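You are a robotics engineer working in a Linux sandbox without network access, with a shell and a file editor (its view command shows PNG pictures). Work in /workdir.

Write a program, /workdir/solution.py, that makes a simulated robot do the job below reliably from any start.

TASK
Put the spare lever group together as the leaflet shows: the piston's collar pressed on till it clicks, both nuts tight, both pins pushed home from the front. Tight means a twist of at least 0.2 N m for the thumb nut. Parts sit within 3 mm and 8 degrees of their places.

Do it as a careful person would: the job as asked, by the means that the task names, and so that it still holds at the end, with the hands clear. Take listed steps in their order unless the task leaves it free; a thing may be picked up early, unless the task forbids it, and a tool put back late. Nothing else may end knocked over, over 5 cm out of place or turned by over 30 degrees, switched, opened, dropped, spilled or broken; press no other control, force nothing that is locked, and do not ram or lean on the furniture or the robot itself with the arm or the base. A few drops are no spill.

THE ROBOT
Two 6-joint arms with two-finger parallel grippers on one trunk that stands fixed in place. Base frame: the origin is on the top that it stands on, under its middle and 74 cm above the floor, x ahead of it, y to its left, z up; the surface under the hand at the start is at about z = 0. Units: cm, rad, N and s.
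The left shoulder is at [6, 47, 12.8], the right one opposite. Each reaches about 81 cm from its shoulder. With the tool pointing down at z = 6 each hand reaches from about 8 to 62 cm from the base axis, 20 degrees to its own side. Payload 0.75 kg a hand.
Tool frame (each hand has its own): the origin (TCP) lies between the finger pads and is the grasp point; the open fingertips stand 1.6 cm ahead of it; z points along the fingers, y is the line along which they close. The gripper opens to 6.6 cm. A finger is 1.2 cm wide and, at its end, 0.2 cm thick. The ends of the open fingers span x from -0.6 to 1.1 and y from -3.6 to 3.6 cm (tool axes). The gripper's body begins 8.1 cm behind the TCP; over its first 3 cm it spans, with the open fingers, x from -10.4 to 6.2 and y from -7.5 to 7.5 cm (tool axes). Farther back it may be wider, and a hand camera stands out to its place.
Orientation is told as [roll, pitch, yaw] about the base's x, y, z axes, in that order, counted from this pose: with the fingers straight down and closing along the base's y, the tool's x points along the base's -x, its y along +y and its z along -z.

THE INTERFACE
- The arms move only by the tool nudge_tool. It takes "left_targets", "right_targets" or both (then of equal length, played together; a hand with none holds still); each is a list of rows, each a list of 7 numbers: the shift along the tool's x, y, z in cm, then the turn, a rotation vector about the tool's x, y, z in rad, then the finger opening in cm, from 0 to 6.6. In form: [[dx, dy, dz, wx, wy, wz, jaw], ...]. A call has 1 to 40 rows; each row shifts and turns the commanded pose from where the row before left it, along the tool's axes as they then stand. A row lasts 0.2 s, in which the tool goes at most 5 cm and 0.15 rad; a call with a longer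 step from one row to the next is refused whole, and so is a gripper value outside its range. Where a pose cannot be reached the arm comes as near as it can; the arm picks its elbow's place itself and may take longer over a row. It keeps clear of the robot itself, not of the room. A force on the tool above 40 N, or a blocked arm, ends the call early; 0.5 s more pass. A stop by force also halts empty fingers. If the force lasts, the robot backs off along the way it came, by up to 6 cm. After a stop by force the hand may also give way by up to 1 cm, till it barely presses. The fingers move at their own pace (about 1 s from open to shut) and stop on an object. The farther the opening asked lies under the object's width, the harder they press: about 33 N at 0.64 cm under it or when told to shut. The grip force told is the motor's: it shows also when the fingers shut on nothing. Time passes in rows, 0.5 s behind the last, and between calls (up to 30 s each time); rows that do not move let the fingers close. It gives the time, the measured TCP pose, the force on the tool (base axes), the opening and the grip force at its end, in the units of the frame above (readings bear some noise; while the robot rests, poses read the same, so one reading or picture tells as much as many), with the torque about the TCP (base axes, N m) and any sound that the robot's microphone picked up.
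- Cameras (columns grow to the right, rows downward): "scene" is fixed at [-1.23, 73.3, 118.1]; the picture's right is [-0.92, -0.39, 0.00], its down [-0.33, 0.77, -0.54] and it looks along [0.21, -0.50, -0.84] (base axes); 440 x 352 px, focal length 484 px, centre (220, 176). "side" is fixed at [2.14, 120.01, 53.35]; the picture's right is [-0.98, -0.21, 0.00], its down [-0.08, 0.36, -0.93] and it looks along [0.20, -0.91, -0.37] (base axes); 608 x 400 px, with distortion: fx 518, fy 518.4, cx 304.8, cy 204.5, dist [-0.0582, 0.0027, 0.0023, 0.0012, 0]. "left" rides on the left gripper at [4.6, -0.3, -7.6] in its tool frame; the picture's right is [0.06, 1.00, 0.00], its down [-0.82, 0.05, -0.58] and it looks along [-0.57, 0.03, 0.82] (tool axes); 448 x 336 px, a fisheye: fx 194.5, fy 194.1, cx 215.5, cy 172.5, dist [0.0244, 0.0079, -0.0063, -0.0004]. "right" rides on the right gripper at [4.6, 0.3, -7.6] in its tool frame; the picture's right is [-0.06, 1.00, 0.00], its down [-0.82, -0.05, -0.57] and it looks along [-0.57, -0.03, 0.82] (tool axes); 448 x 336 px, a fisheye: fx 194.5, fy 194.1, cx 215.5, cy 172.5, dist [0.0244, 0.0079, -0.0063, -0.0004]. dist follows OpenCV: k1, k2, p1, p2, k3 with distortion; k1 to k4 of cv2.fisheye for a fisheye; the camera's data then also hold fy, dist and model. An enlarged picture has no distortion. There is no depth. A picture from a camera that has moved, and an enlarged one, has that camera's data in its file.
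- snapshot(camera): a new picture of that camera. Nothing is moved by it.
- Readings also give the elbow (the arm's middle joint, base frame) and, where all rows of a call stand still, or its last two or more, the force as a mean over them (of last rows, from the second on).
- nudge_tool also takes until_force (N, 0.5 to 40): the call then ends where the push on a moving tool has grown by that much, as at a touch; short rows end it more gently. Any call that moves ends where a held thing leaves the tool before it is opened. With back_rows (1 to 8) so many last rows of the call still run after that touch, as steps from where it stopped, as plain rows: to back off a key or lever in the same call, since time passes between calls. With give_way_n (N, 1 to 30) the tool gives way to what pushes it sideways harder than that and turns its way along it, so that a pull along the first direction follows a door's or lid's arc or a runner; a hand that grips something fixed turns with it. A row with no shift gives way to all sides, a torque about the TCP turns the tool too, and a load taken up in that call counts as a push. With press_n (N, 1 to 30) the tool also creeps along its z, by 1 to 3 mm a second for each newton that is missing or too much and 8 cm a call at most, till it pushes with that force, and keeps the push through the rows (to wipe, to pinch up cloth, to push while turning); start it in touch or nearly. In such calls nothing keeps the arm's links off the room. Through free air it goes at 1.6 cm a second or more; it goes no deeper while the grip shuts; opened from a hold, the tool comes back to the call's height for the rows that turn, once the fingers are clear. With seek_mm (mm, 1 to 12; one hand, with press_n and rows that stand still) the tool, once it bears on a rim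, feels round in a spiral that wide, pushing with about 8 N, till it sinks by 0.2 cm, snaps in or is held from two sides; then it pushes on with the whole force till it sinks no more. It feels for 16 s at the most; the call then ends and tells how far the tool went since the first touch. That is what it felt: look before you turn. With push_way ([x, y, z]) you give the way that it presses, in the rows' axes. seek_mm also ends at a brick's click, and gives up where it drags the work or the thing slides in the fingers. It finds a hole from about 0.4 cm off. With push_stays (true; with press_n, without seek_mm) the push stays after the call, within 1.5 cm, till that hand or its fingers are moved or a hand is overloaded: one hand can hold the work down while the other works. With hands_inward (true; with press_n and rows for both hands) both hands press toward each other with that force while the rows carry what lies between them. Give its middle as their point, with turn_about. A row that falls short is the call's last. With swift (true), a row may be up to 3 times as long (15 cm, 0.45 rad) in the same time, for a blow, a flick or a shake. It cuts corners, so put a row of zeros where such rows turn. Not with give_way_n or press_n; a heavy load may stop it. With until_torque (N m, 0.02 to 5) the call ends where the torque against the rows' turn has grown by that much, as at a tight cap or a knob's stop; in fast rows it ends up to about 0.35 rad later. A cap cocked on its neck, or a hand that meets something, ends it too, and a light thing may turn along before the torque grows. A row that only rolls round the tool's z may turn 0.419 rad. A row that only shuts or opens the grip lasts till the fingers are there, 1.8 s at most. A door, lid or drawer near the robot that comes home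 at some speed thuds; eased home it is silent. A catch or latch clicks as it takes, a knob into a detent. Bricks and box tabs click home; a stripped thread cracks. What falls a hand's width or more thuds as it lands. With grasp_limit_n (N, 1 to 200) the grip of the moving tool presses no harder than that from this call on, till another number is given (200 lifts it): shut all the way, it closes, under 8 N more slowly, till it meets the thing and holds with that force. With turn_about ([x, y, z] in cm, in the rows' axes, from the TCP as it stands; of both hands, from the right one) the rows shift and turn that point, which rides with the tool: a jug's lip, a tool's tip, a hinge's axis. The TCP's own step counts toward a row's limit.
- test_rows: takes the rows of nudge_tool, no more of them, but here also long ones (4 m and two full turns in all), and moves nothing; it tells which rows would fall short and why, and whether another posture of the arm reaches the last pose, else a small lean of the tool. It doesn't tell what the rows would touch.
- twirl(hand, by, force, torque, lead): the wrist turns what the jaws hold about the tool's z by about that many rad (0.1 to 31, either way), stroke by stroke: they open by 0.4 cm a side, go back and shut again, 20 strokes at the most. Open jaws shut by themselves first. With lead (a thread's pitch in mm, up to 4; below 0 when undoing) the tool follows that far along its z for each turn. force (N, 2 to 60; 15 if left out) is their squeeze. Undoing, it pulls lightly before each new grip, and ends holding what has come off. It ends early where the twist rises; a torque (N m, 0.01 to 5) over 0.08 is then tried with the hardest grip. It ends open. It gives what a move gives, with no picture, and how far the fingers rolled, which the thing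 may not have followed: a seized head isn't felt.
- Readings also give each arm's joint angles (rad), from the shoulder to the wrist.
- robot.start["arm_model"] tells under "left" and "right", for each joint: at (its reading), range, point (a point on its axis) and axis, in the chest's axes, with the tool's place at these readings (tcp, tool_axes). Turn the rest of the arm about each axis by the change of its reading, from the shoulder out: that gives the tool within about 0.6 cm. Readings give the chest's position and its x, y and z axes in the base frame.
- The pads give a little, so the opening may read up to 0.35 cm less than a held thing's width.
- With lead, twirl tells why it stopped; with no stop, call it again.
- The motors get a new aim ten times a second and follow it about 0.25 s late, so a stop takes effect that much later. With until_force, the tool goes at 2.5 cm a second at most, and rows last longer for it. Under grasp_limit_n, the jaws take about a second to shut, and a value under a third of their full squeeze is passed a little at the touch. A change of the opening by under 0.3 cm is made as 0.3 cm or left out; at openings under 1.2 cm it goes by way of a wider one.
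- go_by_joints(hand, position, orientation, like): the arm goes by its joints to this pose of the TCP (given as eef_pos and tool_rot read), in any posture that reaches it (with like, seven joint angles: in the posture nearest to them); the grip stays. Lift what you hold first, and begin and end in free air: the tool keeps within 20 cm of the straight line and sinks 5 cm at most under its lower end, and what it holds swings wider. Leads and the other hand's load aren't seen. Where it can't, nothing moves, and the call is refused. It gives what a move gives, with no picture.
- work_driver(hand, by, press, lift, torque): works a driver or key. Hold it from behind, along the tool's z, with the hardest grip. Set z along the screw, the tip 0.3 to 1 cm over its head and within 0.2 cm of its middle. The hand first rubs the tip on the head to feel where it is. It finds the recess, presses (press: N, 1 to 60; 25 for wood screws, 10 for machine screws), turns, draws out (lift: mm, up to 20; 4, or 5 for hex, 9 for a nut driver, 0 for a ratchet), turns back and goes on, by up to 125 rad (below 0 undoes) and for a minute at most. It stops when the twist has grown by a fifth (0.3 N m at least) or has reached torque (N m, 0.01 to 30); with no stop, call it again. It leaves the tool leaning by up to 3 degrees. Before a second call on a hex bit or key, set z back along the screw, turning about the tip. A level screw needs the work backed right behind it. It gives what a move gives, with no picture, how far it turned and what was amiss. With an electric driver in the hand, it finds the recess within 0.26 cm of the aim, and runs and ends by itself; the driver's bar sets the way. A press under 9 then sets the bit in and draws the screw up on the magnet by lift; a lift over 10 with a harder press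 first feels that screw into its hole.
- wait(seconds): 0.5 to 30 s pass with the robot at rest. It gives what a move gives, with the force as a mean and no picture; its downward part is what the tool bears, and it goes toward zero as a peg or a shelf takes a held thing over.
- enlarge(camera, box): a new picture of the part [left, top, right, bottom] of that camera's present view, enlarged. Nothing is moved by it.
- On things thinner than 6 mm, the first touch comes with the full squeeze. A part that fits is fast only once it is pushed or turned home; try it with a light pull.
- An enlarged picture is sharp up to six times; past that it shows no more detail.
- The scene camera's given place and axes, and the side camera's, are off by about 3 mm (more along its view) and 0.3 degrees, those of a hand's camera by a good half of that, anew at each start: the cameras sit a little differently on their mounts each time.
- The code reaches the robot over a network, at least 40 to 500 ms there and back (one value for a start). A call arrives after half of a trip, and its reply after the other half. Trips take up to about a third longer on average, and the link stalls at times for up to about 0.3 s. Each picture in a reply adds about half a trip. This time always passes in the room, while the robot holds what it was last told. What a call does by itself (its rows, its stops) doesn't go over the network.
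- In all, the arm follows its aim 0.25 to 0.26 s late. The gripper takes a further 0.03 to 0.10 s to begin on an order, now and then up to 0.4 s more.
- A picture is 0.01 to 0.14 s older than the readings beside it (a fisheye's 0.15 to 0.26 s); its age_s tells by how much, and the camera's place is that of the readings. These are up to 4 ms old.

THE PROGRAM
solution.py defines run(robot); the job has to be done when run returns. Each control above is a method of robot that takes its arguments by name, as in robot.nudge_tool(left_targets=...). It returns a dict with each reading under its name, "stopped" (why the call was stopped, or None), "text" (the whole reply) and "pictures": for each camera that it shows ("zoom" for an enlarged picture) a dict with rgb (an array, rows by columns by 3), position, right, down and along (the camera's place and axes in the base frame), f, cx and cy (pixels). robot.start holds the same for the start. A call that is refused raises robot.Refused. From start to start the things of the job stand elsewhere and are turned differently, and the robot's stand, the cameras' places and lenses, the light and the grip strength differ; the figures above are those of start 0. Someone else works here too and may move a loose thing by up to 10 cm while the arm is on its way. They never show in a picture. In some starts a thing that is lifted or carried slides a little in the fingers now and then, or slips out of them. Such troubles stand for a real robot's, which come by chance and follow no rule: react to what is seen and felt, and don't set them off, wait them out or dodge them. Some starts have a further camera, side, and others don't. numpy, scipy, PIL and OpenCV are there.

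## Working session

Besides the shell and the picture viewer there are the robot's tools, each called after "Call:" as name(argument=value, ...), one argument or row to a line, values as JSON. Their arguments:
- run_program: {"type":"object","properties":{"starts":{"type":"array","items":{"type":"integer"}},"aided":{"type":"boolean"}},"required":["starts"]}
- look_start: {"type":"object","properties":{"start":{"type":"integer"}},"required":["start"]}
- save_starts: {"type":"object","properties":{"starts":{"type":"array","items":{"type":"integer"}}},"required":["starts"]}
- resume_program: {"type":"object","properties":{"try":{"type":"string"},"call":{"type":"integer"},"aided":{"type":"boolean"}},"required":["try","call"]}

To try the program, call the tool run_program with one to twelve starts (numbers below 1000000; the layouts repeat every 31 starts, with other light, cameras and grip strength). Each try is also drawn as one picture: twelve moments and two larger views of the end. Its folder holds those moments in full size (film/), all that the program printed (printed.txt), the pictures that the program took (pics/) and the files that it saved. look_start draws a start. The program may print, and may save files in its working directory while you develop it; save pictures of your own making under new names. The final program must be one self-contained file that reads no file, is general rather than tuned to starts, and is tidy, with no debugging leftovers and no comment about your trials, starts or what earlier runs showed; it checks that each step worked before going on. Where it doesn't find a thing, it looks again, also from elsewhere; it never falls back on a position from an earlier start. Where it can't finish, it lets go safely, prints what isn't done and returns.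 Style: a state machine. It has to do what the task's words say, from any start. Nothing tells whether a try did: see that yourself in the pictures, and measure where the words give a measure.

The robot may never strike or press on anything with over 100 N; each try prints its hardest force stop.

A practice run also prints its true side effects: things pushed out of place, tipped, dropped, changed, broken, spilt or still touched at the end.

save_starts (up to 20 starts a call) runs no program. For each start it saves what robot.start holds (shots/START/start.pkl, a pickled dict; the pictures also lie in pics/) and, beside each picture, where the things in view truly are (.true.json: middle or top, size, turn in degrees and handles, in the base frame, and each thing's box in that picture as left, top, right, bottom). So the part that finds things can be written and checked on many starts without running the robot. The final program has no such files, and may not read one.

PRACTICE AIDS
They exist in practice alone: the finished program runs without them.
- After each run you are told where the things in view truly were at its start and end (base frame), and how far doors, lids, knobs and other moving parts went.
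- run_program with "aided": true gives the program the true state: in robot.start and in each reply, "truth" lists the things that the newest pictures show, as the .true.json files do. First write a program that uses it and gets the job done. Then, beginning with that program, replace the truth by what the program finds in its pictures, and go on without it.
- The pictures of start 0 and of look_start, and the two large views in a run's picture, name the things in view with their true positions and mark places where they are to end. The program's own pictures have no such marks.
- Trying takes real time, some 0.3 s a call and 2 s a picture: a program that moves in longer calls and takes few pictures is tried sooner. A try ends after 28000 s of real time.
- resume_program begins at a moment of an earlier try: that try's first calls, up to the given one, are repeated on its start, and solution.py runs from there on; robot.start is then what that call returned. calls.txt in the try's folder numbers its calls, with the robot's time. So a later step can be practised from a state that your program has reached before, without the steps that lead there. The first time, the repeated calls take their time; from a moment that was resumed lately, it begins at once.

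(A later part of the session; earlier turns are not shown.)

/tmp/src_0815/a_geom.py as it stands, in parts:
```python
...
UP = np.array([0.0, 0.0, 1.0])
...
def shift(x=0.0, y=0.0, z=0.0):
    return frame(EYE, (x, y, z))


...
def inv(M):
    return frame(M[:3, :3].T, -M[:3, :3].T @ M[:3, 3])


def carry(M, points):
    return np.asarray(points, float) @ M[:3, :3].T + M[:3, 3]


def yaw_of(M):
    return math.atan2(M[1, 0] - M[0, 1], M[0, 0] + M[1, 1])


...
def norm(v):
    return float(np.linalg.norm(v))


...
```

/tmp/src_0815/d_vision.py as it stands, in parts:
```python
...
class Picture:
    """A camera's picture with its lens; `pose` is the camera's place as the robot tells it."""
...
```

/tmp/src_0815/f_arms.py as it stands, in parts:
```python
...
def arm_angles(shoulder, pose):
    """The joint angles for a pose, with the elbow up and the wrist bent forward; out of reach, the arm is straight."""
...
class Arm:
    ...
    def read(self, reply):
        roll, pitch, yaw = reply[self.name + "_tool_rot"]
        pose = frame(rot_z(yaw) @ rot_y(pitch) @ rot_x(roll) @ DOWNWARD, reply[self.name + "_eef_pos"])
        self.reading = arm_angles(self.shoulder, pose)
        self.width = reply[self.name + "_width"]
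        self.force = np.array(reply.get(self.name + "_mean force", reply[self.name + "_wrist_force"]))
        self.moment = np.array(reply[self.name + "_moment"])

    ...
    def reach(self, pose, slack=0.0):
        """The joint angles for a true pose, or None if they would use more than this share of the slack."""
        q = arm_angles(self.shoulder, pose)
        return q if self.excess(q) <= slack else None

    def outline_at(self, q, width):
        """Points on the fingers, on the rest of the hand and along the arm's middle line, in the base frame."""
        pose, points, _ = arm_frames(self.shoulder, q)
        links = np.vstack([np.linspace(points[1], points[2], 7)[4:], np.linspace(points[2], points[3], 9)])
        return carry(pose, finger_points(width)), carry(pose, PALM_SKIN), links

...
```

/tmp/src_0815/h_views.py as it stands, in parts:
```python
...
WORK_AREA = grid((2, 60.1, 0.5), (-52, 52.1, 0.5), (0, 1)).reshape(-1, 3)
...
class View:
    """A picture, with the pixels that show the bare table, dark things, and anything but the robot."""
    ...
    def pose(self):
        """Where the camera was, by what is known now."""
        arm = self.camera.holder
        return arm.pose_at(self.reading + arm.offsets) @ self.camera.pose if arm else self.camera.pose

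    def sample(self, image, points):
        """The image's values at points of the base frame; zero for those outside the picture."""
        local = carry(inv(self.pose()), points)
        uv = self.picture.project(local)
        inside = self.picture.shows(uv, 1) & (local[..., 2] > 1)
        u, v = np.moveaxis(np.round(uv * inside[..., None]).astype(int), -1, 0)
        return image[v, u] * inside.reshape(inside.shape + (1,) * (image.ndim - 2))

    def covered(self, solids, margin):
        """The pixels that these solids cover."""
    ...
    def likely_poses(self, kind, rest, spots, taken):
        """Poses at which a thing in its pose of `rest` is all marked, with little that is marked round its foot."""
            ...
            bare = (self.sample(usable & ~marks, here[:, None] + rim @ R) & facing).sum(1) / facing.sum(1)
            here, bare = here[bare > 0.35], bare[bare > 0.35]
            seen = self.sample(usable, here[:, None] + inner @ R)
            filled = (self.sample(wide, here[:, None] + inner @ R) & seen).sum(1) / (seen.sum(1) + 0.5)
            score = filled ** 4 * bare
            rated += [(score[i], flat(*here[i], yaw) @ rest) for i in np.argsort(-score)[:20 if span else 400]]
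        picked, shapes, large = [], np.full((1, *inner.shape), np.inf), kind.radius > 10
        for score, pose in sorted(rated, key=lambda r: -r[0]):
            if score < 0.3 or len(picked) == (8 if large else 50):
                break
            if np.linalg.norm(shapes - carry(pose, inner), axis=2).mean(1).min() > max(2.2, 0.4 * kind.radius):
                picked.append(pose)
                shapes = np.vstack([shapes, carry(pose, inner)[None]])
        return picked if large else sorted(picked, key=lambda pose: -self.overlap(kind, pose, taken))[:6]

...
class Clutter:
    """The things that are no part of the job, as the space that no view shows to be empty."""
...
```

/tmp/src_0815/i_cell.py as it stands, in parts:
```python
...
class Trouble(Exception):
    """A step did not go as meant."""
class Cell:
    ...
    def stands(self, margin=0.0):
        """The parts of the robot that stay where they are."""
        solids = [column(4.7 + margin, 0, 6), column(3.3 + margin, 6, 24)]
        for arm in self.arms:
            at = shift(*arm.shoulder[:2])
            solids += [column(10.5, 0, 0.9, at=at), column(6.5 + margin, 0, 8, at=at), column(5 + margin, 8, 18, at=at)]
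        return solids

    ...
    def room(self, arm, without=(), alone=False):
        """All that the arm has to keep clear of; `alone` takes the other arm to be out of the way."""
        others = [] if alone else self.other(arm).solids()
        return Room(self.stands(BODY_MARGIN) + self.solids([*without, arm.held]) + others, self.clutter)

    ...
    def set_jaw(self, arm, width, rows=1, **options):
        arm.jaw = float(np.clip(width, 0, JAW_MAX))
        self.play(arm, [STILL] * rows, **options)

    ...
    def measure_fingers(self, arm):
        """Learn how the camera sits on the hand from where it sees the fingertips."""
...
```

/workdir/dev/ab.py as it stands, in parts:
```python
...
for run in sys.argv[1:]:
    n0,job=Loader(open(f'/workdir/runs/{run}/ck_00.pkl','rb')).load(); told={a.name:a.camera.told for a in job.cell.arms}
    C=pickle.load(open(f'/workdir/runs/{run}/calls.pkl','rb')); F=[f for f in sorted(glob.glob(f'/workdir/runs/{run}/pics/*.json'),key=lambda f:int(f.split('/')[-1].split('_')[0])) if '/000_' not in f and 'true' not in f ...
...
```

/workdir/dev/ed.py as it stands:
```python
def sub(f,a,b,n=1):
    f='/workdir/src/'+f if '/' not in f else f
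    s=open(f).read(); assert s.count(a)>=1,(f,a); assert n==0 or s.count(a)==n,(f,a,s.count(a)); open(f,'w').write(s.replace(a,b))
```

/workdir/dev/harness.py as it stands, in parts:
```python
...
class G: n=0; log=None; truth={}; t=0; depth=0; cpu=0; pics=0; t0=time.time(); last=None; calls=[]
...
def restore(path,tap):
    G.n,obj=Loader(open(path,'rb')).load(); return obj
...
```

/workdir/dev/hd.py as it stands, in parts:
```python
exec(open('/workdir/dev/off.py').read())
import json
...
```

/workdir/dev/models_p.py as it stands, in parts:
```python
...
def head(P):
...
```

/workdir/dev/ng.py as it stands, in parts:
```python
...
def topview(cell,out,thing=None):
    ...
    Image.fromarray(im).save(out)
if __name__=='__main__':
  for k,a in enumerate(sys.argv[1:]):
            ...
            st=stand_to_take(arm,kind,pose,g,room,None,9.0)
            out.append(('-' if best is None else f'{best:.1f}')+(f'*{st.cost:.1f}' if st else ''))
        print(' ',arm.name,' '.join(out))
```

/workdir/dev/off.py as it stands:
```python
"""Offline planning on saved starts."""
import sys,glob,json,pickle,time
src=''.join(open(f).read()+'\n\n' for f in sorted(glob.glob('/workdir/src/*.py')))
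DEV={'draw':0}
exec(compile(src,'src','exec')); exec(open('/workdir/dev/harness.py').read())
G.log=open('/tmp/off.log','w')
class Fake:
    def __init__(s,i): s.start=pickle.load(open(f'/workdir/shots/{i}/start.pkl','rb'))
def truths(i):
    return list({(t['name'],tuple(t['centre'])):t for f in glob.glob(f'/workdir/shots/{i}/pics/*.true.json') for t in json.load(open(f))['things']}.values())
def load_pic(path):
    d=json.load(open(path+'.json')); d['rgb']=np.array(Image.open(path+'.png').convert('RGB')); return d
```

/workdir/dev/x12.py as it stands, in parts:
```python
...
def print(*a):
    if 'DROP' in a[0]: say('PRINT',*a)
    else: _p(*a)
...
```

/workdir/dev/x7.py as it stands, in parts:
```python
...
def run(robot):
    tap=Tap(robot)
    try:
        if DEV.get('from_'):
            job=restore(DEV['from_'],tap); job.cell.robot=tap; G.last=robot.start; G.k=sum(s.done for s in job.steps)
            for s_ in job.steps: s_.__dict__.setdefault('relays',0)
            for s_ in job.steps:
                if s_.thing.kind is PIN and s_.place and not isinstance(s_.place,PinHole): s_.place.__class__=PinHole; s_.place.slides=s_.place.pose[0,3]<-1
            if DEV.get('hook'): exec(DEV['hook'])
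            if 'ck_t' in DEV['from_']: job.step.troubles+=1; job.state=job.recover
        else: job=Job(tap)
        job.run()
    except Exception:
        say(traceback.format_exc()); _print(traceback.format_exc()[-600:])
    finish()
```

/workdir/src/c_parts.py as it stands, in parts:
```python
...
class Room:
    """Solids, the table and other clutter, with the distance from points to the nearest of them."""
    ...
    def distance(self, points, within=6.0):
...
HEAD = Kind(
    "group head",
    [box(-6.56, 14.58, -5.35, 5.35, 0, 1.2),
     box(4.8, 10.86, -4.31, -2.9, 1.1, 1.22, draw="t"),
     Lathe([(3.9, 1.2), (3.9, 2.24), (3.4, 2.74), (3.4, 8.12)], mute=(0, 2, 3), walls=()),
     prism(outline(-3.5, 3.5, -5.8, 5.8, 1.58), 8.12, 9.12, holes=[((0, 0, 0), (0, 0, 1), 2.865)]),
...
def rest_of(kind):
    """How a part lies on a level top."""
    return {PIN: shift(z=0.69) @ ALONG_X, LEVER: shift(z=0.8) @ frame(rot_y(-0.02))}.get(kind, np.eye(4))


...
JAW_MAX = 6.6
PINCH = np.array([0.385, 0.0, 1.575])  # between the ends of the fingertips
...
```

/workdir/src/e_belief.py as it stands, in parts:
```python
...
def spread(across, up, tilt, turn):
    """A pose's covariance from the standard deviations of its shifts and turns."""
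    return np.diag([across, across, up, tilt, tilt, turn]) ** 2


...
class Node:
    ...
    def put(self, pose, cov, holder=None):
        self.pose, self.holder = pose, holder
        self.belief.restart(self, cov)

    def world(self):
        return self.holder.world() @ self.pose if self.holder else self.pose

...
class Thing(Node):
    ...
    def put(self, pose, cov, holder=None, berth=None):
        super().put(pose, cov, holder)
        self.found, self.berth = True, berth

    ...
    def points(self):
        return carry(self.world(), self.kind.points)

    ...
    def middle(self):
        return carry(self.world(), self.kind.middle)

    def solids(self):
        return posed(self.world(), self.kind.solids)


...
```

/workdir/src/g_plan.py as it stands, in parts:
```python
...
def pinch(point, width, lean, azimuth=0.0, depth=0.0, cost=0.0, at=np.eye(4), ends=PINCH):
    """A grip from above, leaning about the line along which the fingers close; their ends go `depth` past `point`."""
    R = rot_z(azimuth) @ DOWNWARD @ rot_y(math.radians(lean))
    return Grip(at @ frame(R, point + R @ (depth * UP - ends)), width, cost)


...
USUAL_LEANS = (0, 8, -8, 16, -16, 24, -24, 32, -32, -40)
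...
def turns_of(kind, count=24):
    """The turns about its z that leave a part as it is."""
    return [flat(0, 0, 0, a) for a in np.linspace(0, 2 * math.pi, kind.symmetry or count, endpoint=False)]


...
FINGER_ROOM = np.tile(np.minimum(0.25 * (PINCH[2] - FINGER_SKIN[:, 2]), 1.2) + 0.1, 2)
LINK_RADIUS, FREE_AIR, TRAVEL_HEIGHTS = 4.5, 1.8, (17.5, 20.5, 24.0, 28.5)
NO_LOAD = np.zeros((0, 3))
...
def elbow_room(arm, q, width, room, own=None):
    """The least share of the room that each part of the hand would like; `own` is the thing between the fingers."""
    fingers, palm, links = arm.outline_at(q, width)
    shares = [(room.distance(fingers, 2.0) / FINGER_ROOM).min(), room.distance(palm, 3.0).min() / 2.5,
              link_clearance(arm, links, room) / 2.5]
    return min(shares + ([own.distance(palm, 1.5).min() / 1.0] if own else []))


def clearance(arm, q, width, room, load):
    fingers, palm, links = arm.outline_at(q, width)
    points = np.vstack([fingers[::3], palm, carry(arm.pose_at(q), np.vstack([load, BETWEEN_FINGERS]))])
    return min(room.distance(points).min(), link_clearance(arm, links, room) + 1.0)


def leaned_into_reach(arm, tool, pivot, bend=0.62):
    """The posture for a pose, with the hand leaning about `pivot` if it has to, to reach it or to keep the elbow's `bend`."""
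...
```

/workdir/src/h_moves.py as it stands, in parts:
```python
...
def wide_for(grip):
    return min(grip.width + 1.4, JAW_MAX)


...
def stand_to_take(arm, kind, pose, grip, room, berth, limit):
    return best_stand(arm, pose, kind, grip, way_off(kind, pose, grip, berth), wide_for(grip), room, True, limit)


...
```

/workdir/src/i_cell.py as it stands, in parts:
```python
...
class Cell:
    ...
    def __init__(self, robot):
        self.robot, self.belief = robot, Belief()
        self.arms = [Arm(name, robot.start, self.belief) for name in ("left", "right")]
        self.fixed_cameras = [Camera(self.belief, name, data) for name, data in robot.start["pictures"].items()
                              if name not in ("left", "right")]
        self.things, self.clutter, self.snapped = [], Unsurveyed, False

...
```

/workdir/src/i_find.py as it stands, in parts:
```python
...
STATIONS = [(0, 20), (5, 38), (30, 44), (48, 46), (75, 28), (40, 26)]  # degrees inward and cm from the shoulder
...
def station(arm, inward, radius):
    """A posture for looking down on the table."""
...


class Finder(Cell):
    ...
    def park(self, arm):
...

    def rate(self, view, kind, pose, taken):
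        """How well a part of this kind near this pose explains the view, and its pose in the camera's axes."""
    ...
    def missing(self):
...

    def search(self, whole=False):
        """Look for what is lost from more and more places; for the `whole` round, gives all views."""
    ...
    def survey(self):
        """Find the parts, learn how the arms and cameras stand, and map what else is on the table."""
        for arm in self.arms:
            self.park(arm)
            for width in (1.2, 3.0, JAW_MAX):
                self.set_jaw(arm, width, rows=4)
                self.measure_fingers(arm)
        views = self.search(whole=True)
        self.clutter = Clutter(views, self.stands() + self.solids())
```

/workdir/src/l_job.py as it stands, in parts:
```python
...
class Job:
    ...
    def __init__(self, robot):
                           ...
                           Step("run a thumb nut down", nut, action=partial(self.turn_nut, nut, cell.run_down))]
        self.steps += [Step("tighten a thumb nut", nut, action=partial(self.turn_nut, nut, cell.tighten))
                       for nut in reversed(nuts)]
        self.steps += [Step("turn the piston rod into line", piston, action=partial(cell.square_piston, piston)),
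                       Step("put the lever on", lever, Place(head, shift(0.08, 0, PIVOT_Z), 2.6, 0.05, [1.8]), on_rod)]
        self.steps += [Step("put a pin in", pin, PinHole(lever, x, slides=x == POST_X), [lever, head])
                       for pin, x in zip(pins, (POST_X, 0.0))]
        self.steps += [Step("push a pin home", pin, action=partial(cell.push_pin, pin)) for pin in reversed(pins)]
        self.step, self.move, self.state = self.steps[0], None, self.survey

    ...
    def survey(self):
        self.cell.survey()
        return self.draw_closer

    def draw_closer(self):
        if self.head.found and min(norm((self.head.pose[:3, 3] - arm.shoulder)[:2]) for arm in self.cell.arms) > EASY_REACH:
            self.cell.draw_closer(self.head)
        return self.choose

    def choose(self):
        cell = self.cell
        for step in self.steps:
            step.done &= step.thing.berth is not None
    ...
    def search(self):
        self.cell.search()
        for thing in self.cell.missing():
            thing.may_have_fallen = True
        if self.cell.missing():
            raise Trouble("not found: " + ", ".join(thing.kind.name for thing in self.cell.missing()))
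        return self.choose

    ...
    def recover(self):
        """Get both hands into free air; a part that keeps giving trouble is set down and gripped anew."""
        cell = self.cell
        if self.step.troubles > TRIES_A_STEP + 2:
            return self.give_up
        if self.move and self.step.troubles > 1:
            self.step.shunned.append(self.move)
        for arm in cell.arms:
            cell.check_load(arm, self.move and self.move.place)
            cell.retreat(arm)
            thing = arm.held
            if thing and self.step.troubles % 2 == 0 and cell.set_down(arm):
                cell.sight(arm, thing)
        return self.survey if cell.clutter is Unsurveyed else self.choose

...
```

```bash
cd /workdir && cat > dev/hd2.py <<'EOF'
import sys
src_patch=True
exec(open('/workdir/dev/off.py').read().replace("DEV={'draw':0}","src=src.replace('len(picked) == (8 if large','len(picked) == (40 if large');DEV={'draw':0}"))
import os
for run in sys.argv[1:]:
    job=restore(f'/workdir/runs/{run}/ck_00.pkl',None); cell=job.cell; head=job.head; n0=G.n
    true=head.pose.copy(); head.found=False; out=[]
    for f in sorted(glob.glob(f'/workdir/runs/{run}/pics/*.png')):
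        name=os.path.basename(f)[:-4]; k,cn=name.split('_')
        if cn=='zoom' or not 0<int(k)<n0*1.1: continue
        pic=Picture(load_pic(f[:-4])); cam=next(c for c in [a.camera for a in cell.arms]+cell.fixed_cameras if c.name==cn)
        if not cam.holder and any(o.startswith(cn[:2]) for o in out): continue
        for a in cell.arms: a.reading=station(a,*STATIONS[0]); a.width=6.6
        if cam.holder: cam.holder.reading=arm_angles(cam.holder.shoulder,pic.pose@inv(cam.pose))
        view=View(pic,cam,cell.stands()+[s for a in cell.arms if a is not cam.holder for s in a.solids()])
        if view.sample(view.open,carry(true,HEAD.points)).mean()<0.7: continue
        taken=view.covered(cell.solids([head]),0); t0=time.process_time()
        poses=view.likely_poses(HEAD,rest_of(HEAD),WORK_AREA,taken); t1=time.process_time()
        rank=next((i for i,p in enumerate(poses) if norm((p-true)[:2,3])<3 and abs(yaw_of(p@inv(true)))<0.4),None)
        r=cell.rate(view,HEAD,true,taken)[0]
        out.append(f'{cn[:2]} {rank}/{len(poses)} r{r:.2f}')
    print(run,' | '.join(out),f'cpu {t1-t0:.1f} {time.process_time()-t1:.2f}',flush=True)
EOF
(python3 dev/hd2.py $(ls runs | grep ^063) > /tmp/a.txt 2>&1 &  python3 dev/hd2.py $(ls runs | grep ^064) 092_start1022 > /tmp/b.txt 2>&1; wait); cat /tmp/a.txt /tmp/b.txt
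```

```text
063_start200 sc 0/28 r0.52 | si 0/33 r0.44 | le None/17 r0.45 | ri None/19 r0.60 | ri None/24 r0.55 | ri 3/17 r0.42 cpu 0.2 0.23
063_start201 si 0/29 r0.47 | le 0/28 r0.56 | le 5/32 r0.47 | ri 0/19 r0.42 | ri 1/24 r0.35 cpu 0.3 0.29
063_start202 sc 0/20 r0.53 | le 0/20 r0.48 | le 8/29 r0.53 | le 0/24 r0.55 cpu 0.3 0.40
063_start203 sc 1/31 r0.51 | si 3/40 r0.45 | le 11/26 r0.69 | le 5/31 r0.62 | le 0/20 r0.55 | ri 1/18 r0.58 | ri 0/34 r0.54 cpu 0.5 0.20
063_start204 sc 1/30 r0.57 | le 2/26 r0.56 | le 0/25 r0.51 cpu 0.3 0.41
063_start205 sc 4/38 r0.60 | si 0/40 r0.55 | le None/22 r0.49 | le 0/25 r0.57 | le 9/25 r0.57 cpu 0.2 0.34
063_start206 sc 5/30 r0.58 | le 0/30 r0.64 | le 0/11 r0.60 | ri 1/17 r0.63 | ri 0/22 r0.57 cpu 0.3 0.21
063_start207 sc 0/28 r0.50 | si 0/23 r0.58 | le 1/20 r0.59 | le 6/27 r0.63 | le 0/27 r0.67 | le 0/11 r0.55 | ri 2/18 r0.59 | ri 0/23 r0.52 cpu 0.2 0.18
063_start208 sc 0/18 r0.59 | si 7/34 r0.54 | le None/22 r0.56 | le 1/26 r0.59 | le 0/25 r0.49 | ri 0/11 r0.63 | ri 1/11 r0.44 cpu 0.2 0.18
063_start209 si 4/25 r0.51 | le 0/32 r0.58 | le 0/34 r0.48 | ri 1/17 r0.55 cpu 0.2 0.26
063_start210 sc 0/40 r0.60 | si 2/38 r0.49 | le 0/33 r0.61 | le 0/36 r0.44 | ri 0/16 r0.56 | ri 0/28 r0.48 cpu 0.3 0.23
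063_start211 sc None/30 r0.46 | si None/36 r0.35 | le None/39 r0.48 | ri 0/9 r0.44 | ri 3/19 r0.41 | ri None/34 r0.12 cpu 0.8 0.28
064_start212 sc None/40 r0.34 | le 0/26 r0.44 | le 1/23 r0.51 | le 4/31 r0.52 | ri 2/16 r0.50 cpu 0.3 0.20
064_start213 sc 3/34 r0.50 | si 0/28 r0.51 | le 2/28 r0.54 | le 0/40 r0.44 | le 3/18 r0.52 | ri 4/13 r0.56 | ri 0/16 r0.60 | ri 0/30 r0.52 cpu 0.5 0.21
064_start214 sc 0/32 r0.61 | si 4/29 r0.47 | le 16/38 r0.47 | le 0/21 r0.46 | ri 0/32 r0.63 | ri 2/12 r0.54 | le 14/40 r0.47 | le 0/20 r0.48 cpu 0.3 0.19
064_start215 sc 0/36 r0.50 | si 7/40 r0.44 | le 0/39 r0.50 | le 4/38 r0.47 | ri 1/15 r0.53 | ri 6/16 r0.45 cpu 0.2 0.19
064_start216 si 2/40 r0.59 | le 17/30 r0.58 | le 3/16 r0.56 | le 12/32 r0.62 cpu 0.4 0.30
064_start217 sc 3/34 r0.52 | le 1/31 r0.65 | le 0/29 r0.61 | le 0/16 r0.51 | ri 9/19 r0.57 | ri 0/21 r0.45 cpu 0.2 0.19
064_start218 sc 1/27 r0.54 | si 1/22 r0.52 | le None/25 r0.55 | le None/28 r0.66 | le 2/28 r0.64 | le 0/15 r0.46 | ri None/17 r0.56 | ri 0/10 r0.48 cpu 0.2 0.18
064_start219 si None/25 r0.54 | le 2/30 r0.58 | le 0/25 r0.50 | ri 0/13 r0.57 | ri 2/10 r0.45 cpu 0.2 0.20
064_start220 sc 0/33 r0.47 | si None/29 r0.41 | ri 4/12 r0.52 | ri 3/16 r0.52 | ri 3/32 r0.54 cpu 0.4 0.24
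064_start221 sc None/37 r0.51 | si 0/27 r0.51 | le 1/27 r0.53 | le 1/25 r0.61 | le 6/30 r0.65 | ri None/9 r0.51 cpu 0.2 0.19
064_start222 si 0/24 r0.48 | ri 3/23 r0.58 | ri 0/32 r0.58 cpu 0.3 0.24
064_start223 sc 4/40 r0.53 | si None/14 r0.49 | le 17/23 r0.46 | le 0/35 r0.51 | le 0/25 r0.44 | ri 9/17 r0.57 | ri 0/33 r0.56 | ri 0/21 r0.53 cpu 0.3 0.27
092_start1022 le None/25 r0.47 | le 2/15 r0.51 | le 15/33 r0.57 cpu 0.5 0.38
```

```bash
cd /workdir && cp -r src /tmp/src_1030 && cp runs/091_start1022/solution.py dev/clean_1000.py && cat > /tmp/e.py <<'EOF'
exec(open('dev/ed.py').read())
sub('h_views.py',"len(picked) == (8 if large else 50)","len(picked) == (20 if large else 50)")
sub('i_find.py','''        """Find the parts, learn how the arms and cameras stand, and map what else is on the table."""
        for arm in self.arms:
            self.park(arm)
            for width in (1.2, 3.0, JAW_MAX):
                self.set_jaw(arm, width, rows=4)
                self.measure_fingers(arm)
        views = self.search(whole=True)
        self.clutter = Clutter(views, self.stands() + self.solids())''','''        """Find the parts, learn how the arms and cameras stand, and map what else is on the table."""
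        for arm in () if self.survey_views else self.arms:
            self.park(arm)
            for width in (1.2, 3.0, JAW_MAX):
                self.set_jaw(arm, width, rows=4)
                self.measure_fingers(arm)
        self.survey_views += self.search(whole=not self.survey_views)
        self.clutter = Clutter(self.survey_views, self.stands() + self.solids())''')
sub('i_cell.py',"self.things, self.clutter, self.snapped = [], Unsurveyed, False","self.things, self.survey_views, self.clutter, self.snapped = [], [], Unsurveyed, False")
sub('l_job.py','''        self.cell.survey()
        return self.draw_closer

    def draw_closer(self):
        if self.head.found and min(''','''        self.cell.survey()
        self.expect_all_found()
        self.surveyed = True
        return self.draw_closer

    def expect_all_found(self):
        if self.cell.missing():
            raise Trouble("not found: " + ", ".join(thing.kind.name for thing in self.cell.missing()))

    def draw_closer(self):
        if min(''')
sub('l_job.py','''            thing.may_have_fallen = True
        if self.cell.missing():
            raise Trouble("not found: " + ", ".join(thing.kind.name for thing in self.cell.missing()))
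        return self.choose''','''            thing.may_have_fallen = True
        self.expect_all_found()
        return self.choose''')
sub('l_job.py',"self.step, self.move, self.state = self.steps[0], None, self.survey","self.step, self.move, self.surveyed, self.state = self.steps[0], None, False, self.survey")
sub('l_job.py',"return self.survey if cell.clutter is Unsurveyed else self.choose","return self.choose if self.surveyed else self.survey")
EOF
python3 /tmp/e.py; sed -i "s/            for s_ in job.steps: s_.__dict__.setdefault('relays',0)/&\n            job.surveyed=True/" dev/x7.py; grep -n "Unsurveyed" src/*.py; grep -n "def draw_closer" -A32 src/k_fit.py; sed -n 95,234p src/c_parts.py
```

```text
src/h_views.py:166:class Unsurveyed:
src/i_cell.py:19:        self.things, self.survey_views, self.clutter, self.snapped = [], [], Unsurveyed, False
62:    def draw_closer(self, head):
63-        """Pull the group head a few centimetres toward a shoulder, by the foot of its post."""
64-        grips = [pinch((POST_X, 0, 4.5), 3.2, lean, depth=0.5) for lean in (-50, -60, -70)]
65-        arm, tool = self.stand_over(head, grips, 3.0, 3.2, [], Place(head, np.eye(4), 3.0, axis=-EYE[0]))
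66-        post, tail = carry(head.pose, [(POST_X, 0, 0), (TRAILS_X, 0, 0)])
67-        way = unit((arm.shoulder - post) * (1, 1, 0))
68-
69-        def pulled(distance):
70-            return flat(*(post + way * distance)[:2], 0, math.atan2(*(tail - post - way * distance)[1::-1])) @ shift(-POST_X)
71-
72-        raised = carry(pulled(PULL), HEAD.points) + UP
73-        if self.room(arm, [head], alone=True).distance(raised).min() < 0.9 or self.ease(arm, tool(0.0), 0.9) > 0.4:
74-            raise Trouble("no room to pull the group head closer")
75-        self.play(arm, arm.rows_to_rest())
76-        self.set_jaw(arm, 0.0, grasp_limit_n=200)
77-        gone = 0.0
78-        for _ in range(12):
79-            if gone < PULL - 0.3 and norm(arm.force) < 30:
80-                gone += self.shove(arm, way, 0.6) or 0.0
81-        self.play(arm, arm.rows_to_rest())
82-        self.set_jaw(arm, 3.2, rows=3)
83-        head.put(pulled(gone), spread(0.5, 0.02, 0.003, 0.08))
84-        self.withdraw(arm, [head])
85-        self.sight(arm, head)
86-
87-    def push_down(self, arm, most, limit):
88-        """Aim up to `most` cm below what the hand meets, till a snap is heard or the force is `limit`, then ease off.
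89-
90-        Gives the tool's pose at its lowest.
91-        """
92-        self.snapped, beyond, sunk = False, 0.0, 0.0
93-        while beyond < most and sunk < 3.0 and norm(arm.force) < limit and not self.snapped:
94-            step = 0.4 if 0.5 < beyond and norm(arm.force) < limit - 10 else 0.25


def ring(inner, outer, c, squash=0.0):
    """A ring with chamfers, squashed along its y by a share of its width."""
    return [Lathe([(inner, c), (inner, 0.8 - c), (inner + c, 0.8), (outer - c, 0.8), (outer, 0.8 - c), (outer, c),
                   (outer - c, 0), (inner + c, 0), (inner, c)], np.diag([1, 1 - squash, 1, 1]),
                  walls=(4,), mute=(6, 7, 8))]


def seal_body(width=4.8):
    return ring(1.45, 2.4, 0.08, max(0.0, 1 - (width + 0.05) / 4.8))


def cheek(y0, y1):
    pivots = (0.0, POST_X)
    return [prism(outline(-6.0, 2.6, -0.8, 0.8, 0.27, 2), y0, y1, ALONG_Y,
                  holes=[((x, 0, 0), (0, 0, 1), 0.435) for x in pivots]),
            *(bore(0.344, 0.08, y0, y1, shift(x) @ ALONG_Y) for x in pivots)]


HEAD = Kind(
    "group head",
    [box(-6.56, 14.58, -5.35, 5.35, 0, 1.2),
     box(4.8, 10.86, -4.31, -2.9, 1.1, 1.22, draw="t"),
     Lathe([(3.9, 1.2), (3.9, 2.24), (3.4, 2.74), (3.4, 8.12)], mute=(0, 2, 3), walls=()),
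     prism(outline(-3.5, 3.5, -5.8, 5.8, 1.58), 8.12, 9.12, holes=[((0, 0, 0), (0, 0, 1), 2.865)]),
     Lathe([(2.855, 9.12), (2.745, 9.01), (2.745, 3.0)], mute=(2,), walls=()),
     *(Lathe([(0.38, 9.12), (0.38, STUD_TOP - 0.08), (0.3, STUD_TOP), (0, STUD_TOP)], shift(0, y))
       for y in (STUD_Y, -STUD_Y)),
     Lathe([(0.795, 1.2), (0.795, 14.0), (0, 14.0)], shift(POST_X), mute=(0,)),
     *tongue(POST_X, PIVOT_Z),
     box(11.55, 13.51, -1.27, 1.27, 1.2, 13.58)],
    [block(-6.56, 14.58, -5.35, 5.35, 0, 1.2), column(3.9, 1.2, 8.12, 2.745),
     block(-3.5, 3.5, -5.8, 5.8, 8.12, 9.12, 1.58, 2.745),
     column(0.38, 9.12, STUD_TOP, at=shift(0, STUD_Y)), column(0.38, 9.12, STUD_TOP, at=shift(0, -STUD_Y)),
     column(0.8, 1.2, 14.0, at=shift(POST_X)), block(POST_X - 0.68, POST_X + 0.68, -0.4, 0.4, 14.0, ROD_TOP),
     block(11.55, 13.51, -1.27, 1.27, 1.2, 13.58)], 1)
BOARD_BLOCKS = [(-11.5, 11.5, -13, 13, 0, 0.8), (1, 10, 0, 2.03, 0.8, 4.82), (-9.52, -2.56, 7.34, 10.71, 0.8, 3.03),
                (6, 8.48, 7.34, 10.71, 0.8, 2.75), (-10, -3.05, -0.37, 0.37, 0.8, 1.8), (-10, -3.05, -5.37, -4.63, 0.8, 1.8)]
BOARD = Kind("parts board", [box(*b) for b in BOARD_BLOCKS], [block(*b) for b in BOARD_BLOCKS], 1)
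LINER = Kind(
    "liner",
    [Lathe([(2.42, 0), (2.42, 6.27), (2.55, 6.4), (3.0, 6.4), (3.0, 6.1), (2.715, 6.1), (2.715, 0.15), (2.565, 0),
            (2.42, 0)], walls=(3, 5), mute=(7, 8))],
    [column(2.715, 0, 6.1, 2.42), column(3.0, 6.1, 6.4, 2.42)], 0)
PISTON = Kind(
    "piston",
    [Lathe([(0, 0), (2.35, 0), (2.35, 0.78), (1.39, 0.78), (1.39, 2.98), (1.19, 3.18), (0.795, 3.18)]),
     Lathe([(0.795, 3.18), (0.795, 10.93), (0.725, 11.0), (0, 11.0)], mute=(0,)),
     *tongue(0, 11.8)],
    [column(2.35, 0, 0.8), column(1.39, 0.8, 3.2), column(0.8, 3.2, 11.0), block(-0.68, 0.68, -0.4, 0.4, 11.0, 12.8)], 2)
SEAL = Kind("seal", seal_body(), [column(2.4, 0, 0.8, 1.45)], 0)
SPACER = Kind("spacer ring", ring(1.43, 2.3, 0.087), [column(2.3, 0, 0.8, 1.43)], 0)
COLLAR = Kind(
    "collar",
    [Lathe([(0.828, 0), (0.828, 1.6), (1.25, 1.6), (1.35, 1.5), (1.35, 0.4), (2.2, 0.4), (2.2, 0), (0.828, 0)],
           walls=(3, 5), mute=(7,))],
    [column(2.2, 0, 0.4, 0.83), column(1.35, 0.4, 1.6, 0.83)], 0)
COVER_HOLES = [(0, 0.845), (STUD_Y, 0.454), (-STUD_Y, 0.454)]
COVER = Kind(
    "cover",
    [prism(outline(-2.9, 2.9, -5.8, 5.8, 1.39), 0, 1, holes=[((0, y, 0), (0, 0, 1), r + 0.125) for y, r in COVER_HOLES]),
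     *(bore(r, 0.115, 0, 1, shift(0, y)) for y, r in COVER_HOLES)],
    [block(-2.9, 2.9, -5.8, 5.8, 0, 1, 1.39, 0.845)], 2, kg=0.54)
NUT = Kind("thumb nut", [Lathe([(0, 0), (1.28, 0), (1.25, 1.53), (0, 1.53)])], [column(1.3, 0, 1.6)], 0)
LEVER = Kind(
    "lever",
    [*cheek(0.44, 0.84), *cheek(-0.84, -0.44), box(-4.08, -3.52, -0.44, 0.44, -0.8, 0.8),
     box(0.73, 2.6, -0.44, 0.44, -0.8, 0.8), Lathe([(0.48, 2.6), (0.48, 8.02)], ALONG_X),
     Lathe([(0, 8.02), (0.77, 8.02), (1.08, 9.19), (1.08, 16.02), (0.68, 16.84), (0, 16.84)], ALONG_X, mute=(2, 3))],
    [block(-6.0, 2.6, -0.84, 0.84, -0.8, 0.8), column(0.48, 2.6, 8.02, at=ALONG_X),
     column(1.1, 8.02, 16.84, at=ALONG_X)], 1)
PIN = Kind(
    "pin",
    [Lathe([(0, -1.6), (0.61, -1.6), (0.69, -1.52), (0.69, 0), (0.3, 0)], mute=(2,)),
     Lathe([(0.3, 0), (0.3, 2.2), (0.12, 2.5), (0, 2.5)], mute=(0, 1))],
    [column(0.69, -1.6, 0), column(0.3, 0, 2.5)], 0)

# Where the board keeps its parts.
ON_BOARD = [(COVER, shift(-6.54, -2.49, 1.8)), (LEVER, shift(-5.35, 9.03, 3.9)),
            (PIN, shift(2.97, -0.05, 3.37) @ ALONG_Y), (PIN, shift(8.0, -0.05, 3.37) @ ALONG_Y)]
BOARD_TOP = 0.8


def lying_on(low_rim, high_rim):
    """The pose in which a turned part lies on two of its rims, each given by its radius and its z."""
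    R = rot_y(math.atan2(high_rim[1] - low_rim[1], high_rim[0] - low_rim[0])) @ rot_z(math.pi / 2)
    return frame(R, UP * (R[2] @ (0, low_rim[0], -low_rim[1])))


TIPPED = {LINER: lying_on((2.715, 0.15), (3.0, 6.1)), PISTON: lying_on((2.35, 0.78), (0.795, 10.93))}
UPSIDE_DOWN = {LINER: shift(z=6.4) @ frame(rot_x(math.pi))}


def stands_up(pose):
    return pose[2, 2] > 0.9


def is_tipped(kind, pose):
    return kind in TIPPED and not stands_up(pose)


def rest_of(kind):
    """How a part lies on a level top."""
    return {PIN: shift(z=0.69) @ ALONG_X, LEVER: shift(z=0.8) @ frame(rot_y(-0.02))}.get(kind, np.eye(4))


def rests_of(kind, *others):
    return [rest_of(kind)] + [poses[kind] for poses in others if kind in poses]


# ---------------------------------------------------------------- the hand, in the tool's frame

JAW_MAX = 6.6
PINCH = np.array([0.385, 0.0, 1.575])  # between the ends of the fingertips
FINGER_LOOPS = [[(x, y, z) for x, y in outline(*span)] for z, span in (
    (1.575, (-0.117, 0.888, -0.008, 0.15)), (-3.5, (-1.95, 1.82, 0.51, 2.62)), (-5.0, (-2.6, 2.4, 0.65, 2.8)),
    (-7.8, (-2.0, 2.0, 0.75, 2.8)))]
KNUCKLE = [(2.4, 0.8, -3.9), (2.4, 2.8, -3.9)]
PALM = [block(-2.4, 2.4, -7.5, 7.5, -10.1, -7.7), block(2.4, 6.2, -1.4, 1.4, -9.8, -7.0),
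        block(-11.0, -2.4, -2.3, 2.3, -14.5, -8.1), block(-3.2, 3.2, -3.5, 3.5, -22.0, -10.1)]
FINGER_SKIN = np.vstack([skin(FINGER_LOOPS[i:i + 2], spacing) for i, spacing in enumerate((0.5, 0.9, 1.2))])
PALM_SKIN = np.vstack([solid_skin(s, 1.6) for s in PALM])


def finger_points(width):
    side = FINGER_SKIN + (0, width / 2, 0)
    return np.vstack([side, side * (1, -1, 1)])


def finger_body(width):
    """The fingers as the hand's camera sees them."""
    body = []
    for sign in (1, -1):
        tip, root, *rest = ([(x, sign * (y + width / 2), z) for x, y, z in ring] for ring in [*FINGER_LOOPS, KNUCKLE])
        half = [np.add(a, b) / 2 for a, b in zip(tip, root)]
        body += [Hull(tip + root, [(tip[2], tip[3]), (tip[0], half[0]), (tip[2], half[2])]), Hull(sum(rest, root))]
    return body
```

```bash
cd /workdir && cat > dev/rc.py <<'EOF'
exec(open('/workdir/dev/ng.py').read().split("if __name__")[0])
job=restore('/workdir/runs/092_start1028/ck_03.pkl',None); cell=job.cell; thing=job.steps[3].thing; kind=thing.kind
thing.put(shift(32.6,35.9,0),spread(.1,.1,.01,.01)); pose=thing.world()
rooms=cell.rooms(thing); topview(cell,'/tmp/top0.png',thing)
arm=cell.arms[0]; room=rooms[arm]
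def test(name,gs):
    out=[]
    for g in gs:
        best=None
        for turn in turns_of(kind):
            q=arm.reach(pose@turn@g.pose)
            if q is not None:
                f,p,l=arm.outline_at(q,wide_for(g)); e=((room.distance(f,2.0)/FINGER_ROOM).min(),room.distance(p,3.0).min()/2.5)
                if best is None or min(e)>min(best): best=e
        st=stand_to_take(arm,kind,pose,g,room,None,9.0)
        out.append(('-' if best is None else f'{best[0]:.1f}/{best[1]:.1f}')+(f'*{st.cost:.1f}' if st else ''))
    print(name,' '.join(out))
L=(0,16,-16,32,-32,45,-45,55,-55)
up=lambda z,w,y=0:[pinch((0,y,z+0.45*abs(math.sin(math.radians(l)))),w,l) for l in L]
print(L)
test('outer',up(.25,4.6)); test('wall',up(.25,kind.high[0]-1.44,kind.high[0]/2+.72))
c=cell.clutter
for z in (0,1,2,4,8,12,16):
    print('z',z); 
    if z in (0,2,12):
      for x in range(40,24,-1): print(x,''.join('#' if c.solid[x-4,y+66,z] else 'o' if 1.4<math.hypot(x-32.6,y-35.9)<2.4 else '.' for y in range(46,26,-1)))
EOF
python3 dev/rc.py
```

```text
(0, 16, -16, 32, -32, 45, -45, 55, -55)
outer 0.7/-0.0 0.7/0.1 1.2/-0.0 1.1/0.7 1.4/0.1 -0.0/-0.3 0.9/0.5 -0.1/-1.3 0.7/0.3
wall 0.7/-0.0 0.3/0.2*4.3 0.2/-0.0 1.1/0.9*0.1 1.1/0.2 -0.0/-0.3 1.5/0.8 -0.1/-1.3 1.5/0.3
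z 0
40 ##########..........
39 ##########..........
38 ##########..........
37 ##########..........
36 ##########..........
35 ....................
34 .........oooo.......
33 ........o...o.......
32 #.......o...o.......
31 ##.......ooo........
30 ##.......##.........
29 ##.......###........
28 ##......####........
27 ##......####........
26 ##..................
25 ##..................
z 1
z 2
40 ##########..........
39 ##########..........
38 ##########..........
37 ##########..........
36 ##########..........
35 ....................
34 .........oooo.......
33 ........o...o.......
32 #.......o...o.......
31 ##.......ooo........
30 ##..................
29 ##........##........
28 ##......####........
27 ##......####........
26 ##..................
25 ##..................
z 4
z 8
z 12
40 ########............
39 ########............
38 ########............
37 #########...........
36 ###..##.............
35 ....................
34 ##.......oooo.......
33 ###.....o...o.......
32 .#####..o...o.......
31 ..####...ooo........
30 ....................
29 ....................
28 ....................
27 ....................
26 ....................
25 ....................
z 16
```

```bash
cd /workdir && cat > dev/rc2.py <<'EOF'
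exec(open('/workdir/dev/ng.py').read().split("if __name__")[0])
way0=way_out
def way1(arm, tool, back, width, room, load=NO_LOAD, rise=0.0):
    w=way0(arm,tool,back,width,room,load,rise)
    if w: return w
    way = [arm.reach(shift(*back * t) @ tool, 0.8) for t in np.linspace(0, 1, int(norm(back) / 1.5) + 2)]
    if any(q is None for q in way): return None
    tool = shift(*back) @ tool
    hanging = carry(tool, np.vstack([load, PINCH]))
    pivot = np.r_[carry(tool, PINCH)[:2], hanging[:, 2].min()]
    up=UP-tool[:3,2]*(1,1,0)*1.3
    for height in np.arange(1.5, 26, 1.5):
        q = leaned_into_reach(arm, shift(*up*height) @ tool, pivot + up * height)
        if q is None or elbow_room(arm, q, width, room) < 0.15: return None
        way.append(q)
        if height >= rise and clearance(arm, q, width, room, load) >= FREE_AIR: return way
def can(cell,thing,gs,rooms):
    return any(stand_to_take(arm,thing.kind,thing.world(),g,room,None,7.0) for g in gs for arm,room in rooms.items())
up=lambda z,w,L,y=0:[pinch((0,y,z+0.45*abs(math.sin(math.radians(l)))),w,l) for l in L]
rng=np.random.default_rng(int(sys.argv[1])); tot=np.zeros(6)
for run in sys.argv[2:]:
    job=restore(f'/workdir/runs/{run}/ck_03.pkl',None); cell=job.cell; thing=job.steps[3].thing; kind=thing.kind
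    a,b=thing.middle(),job.head.pose[:3,3]; rooms=cell.rooms(thing); hard=Room(cell.stands()+cell.solids([thing]),cell.clutter,table=False); n=0; res=[]
    while n<40:
        p=(a+(b-a)*rng.random()+rng.normal(size=3)*7)*(1,1,0); pose=shift(*p)
        d=hard.distance(carry(pose,kind.points)).min()
        if d<-0.1 or p[0]<4: continue
        n+=1; thing.put(pose,spread(.1,.1,.01,.01)); k=0
        if d<4:
            O=up(.25,4.6,USUAL_LEANS); W=up(.25,.86,(0,16,-16,32,-32,45),1.87); S=up(.25,4.6,(48,56))+up(.25,.86,(56,),1.87)
            way_out=way0
            if not can(cell,thing,O,rooms):
                k=1
                if not can(cell,thing,W,rooms):
                    k=2
                    if not can(cell,thing,S,rooms):
                        k=3; way_out=way1
                        if not can(cell,thing,O+W+S,rooms): k=4
        tot[k]+=1
        if k:
            near=min(((Room(t.solids(),table=False).distance(thing.points()).min(),t.kind.name) for t in cell.things if t is not thing and not t.holder))
            if near[0]>d+0.01: near=(d,'clutter' if cell.clutter.distance(thing.points()).min()<d+.01 else 'stand')
            res.append(f'{k}:{near[1][:8]}{near[0]:.1f}'+(str(carry(inv(job.head.pose),p)[:2].round()) if 'head' in near[1] and k==4 else ''))
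    print(run,' '.join(res),flush=True)
print(tot)
EOF
(timeout 560 python3 dev/rc2.py 1 $(ls runs | grep ^063 | head -8) > /tmp/a.txt 2>&1 & timeout 560 python3 dev/rc2.py 2 092_start1028 $(ls runs | grep ^064| head -8)  > /tmp/b.txt 2>&1; wait); cat /tmp/a.txt /tmp/b.txt
```

```text
063_start200 4:clutter-0.0
063_start201 1:collar1.3
063_start202 
063_start203 4:group he2.1[-1. 10.]
063_start204 
063_start205 1:stand-0.1 4:clutter-0.0 3:clutter-0.0 4:stand-0.1
063_start206 
063_start207 1:clutter-0.0
[312.   3.   0.   1.   4.   0.]
092_start1028 
064_start212 4:clutter-0.0 4:clutter-0.0
064_start213 4:parts bo-0.0 4:clutter-0.0
064_start214 4:parts bo-0.0 4:group he0.5[-9.  1.] 1:parts bo-0.0 4:parts bo-0.0 4:parts bo-0.0 4:parts bo-0.0 4:parts bo-0.0 4:clutter-0.0 4:stand2.3 4:parts bo-0.0 4:parts bo-0.0 4:clutter-0.0 4:group he0.3[-9.  6.]
064_start215 4:clutter-0.0
064_start216 4:group he0.9[ 7. -9.]
064_start217 
064_start218 3:seal-0.0
064_start219 4:clutter-0.0 4:clutter-0.0
[338.   1.   0.   1.  20.   0.]
```

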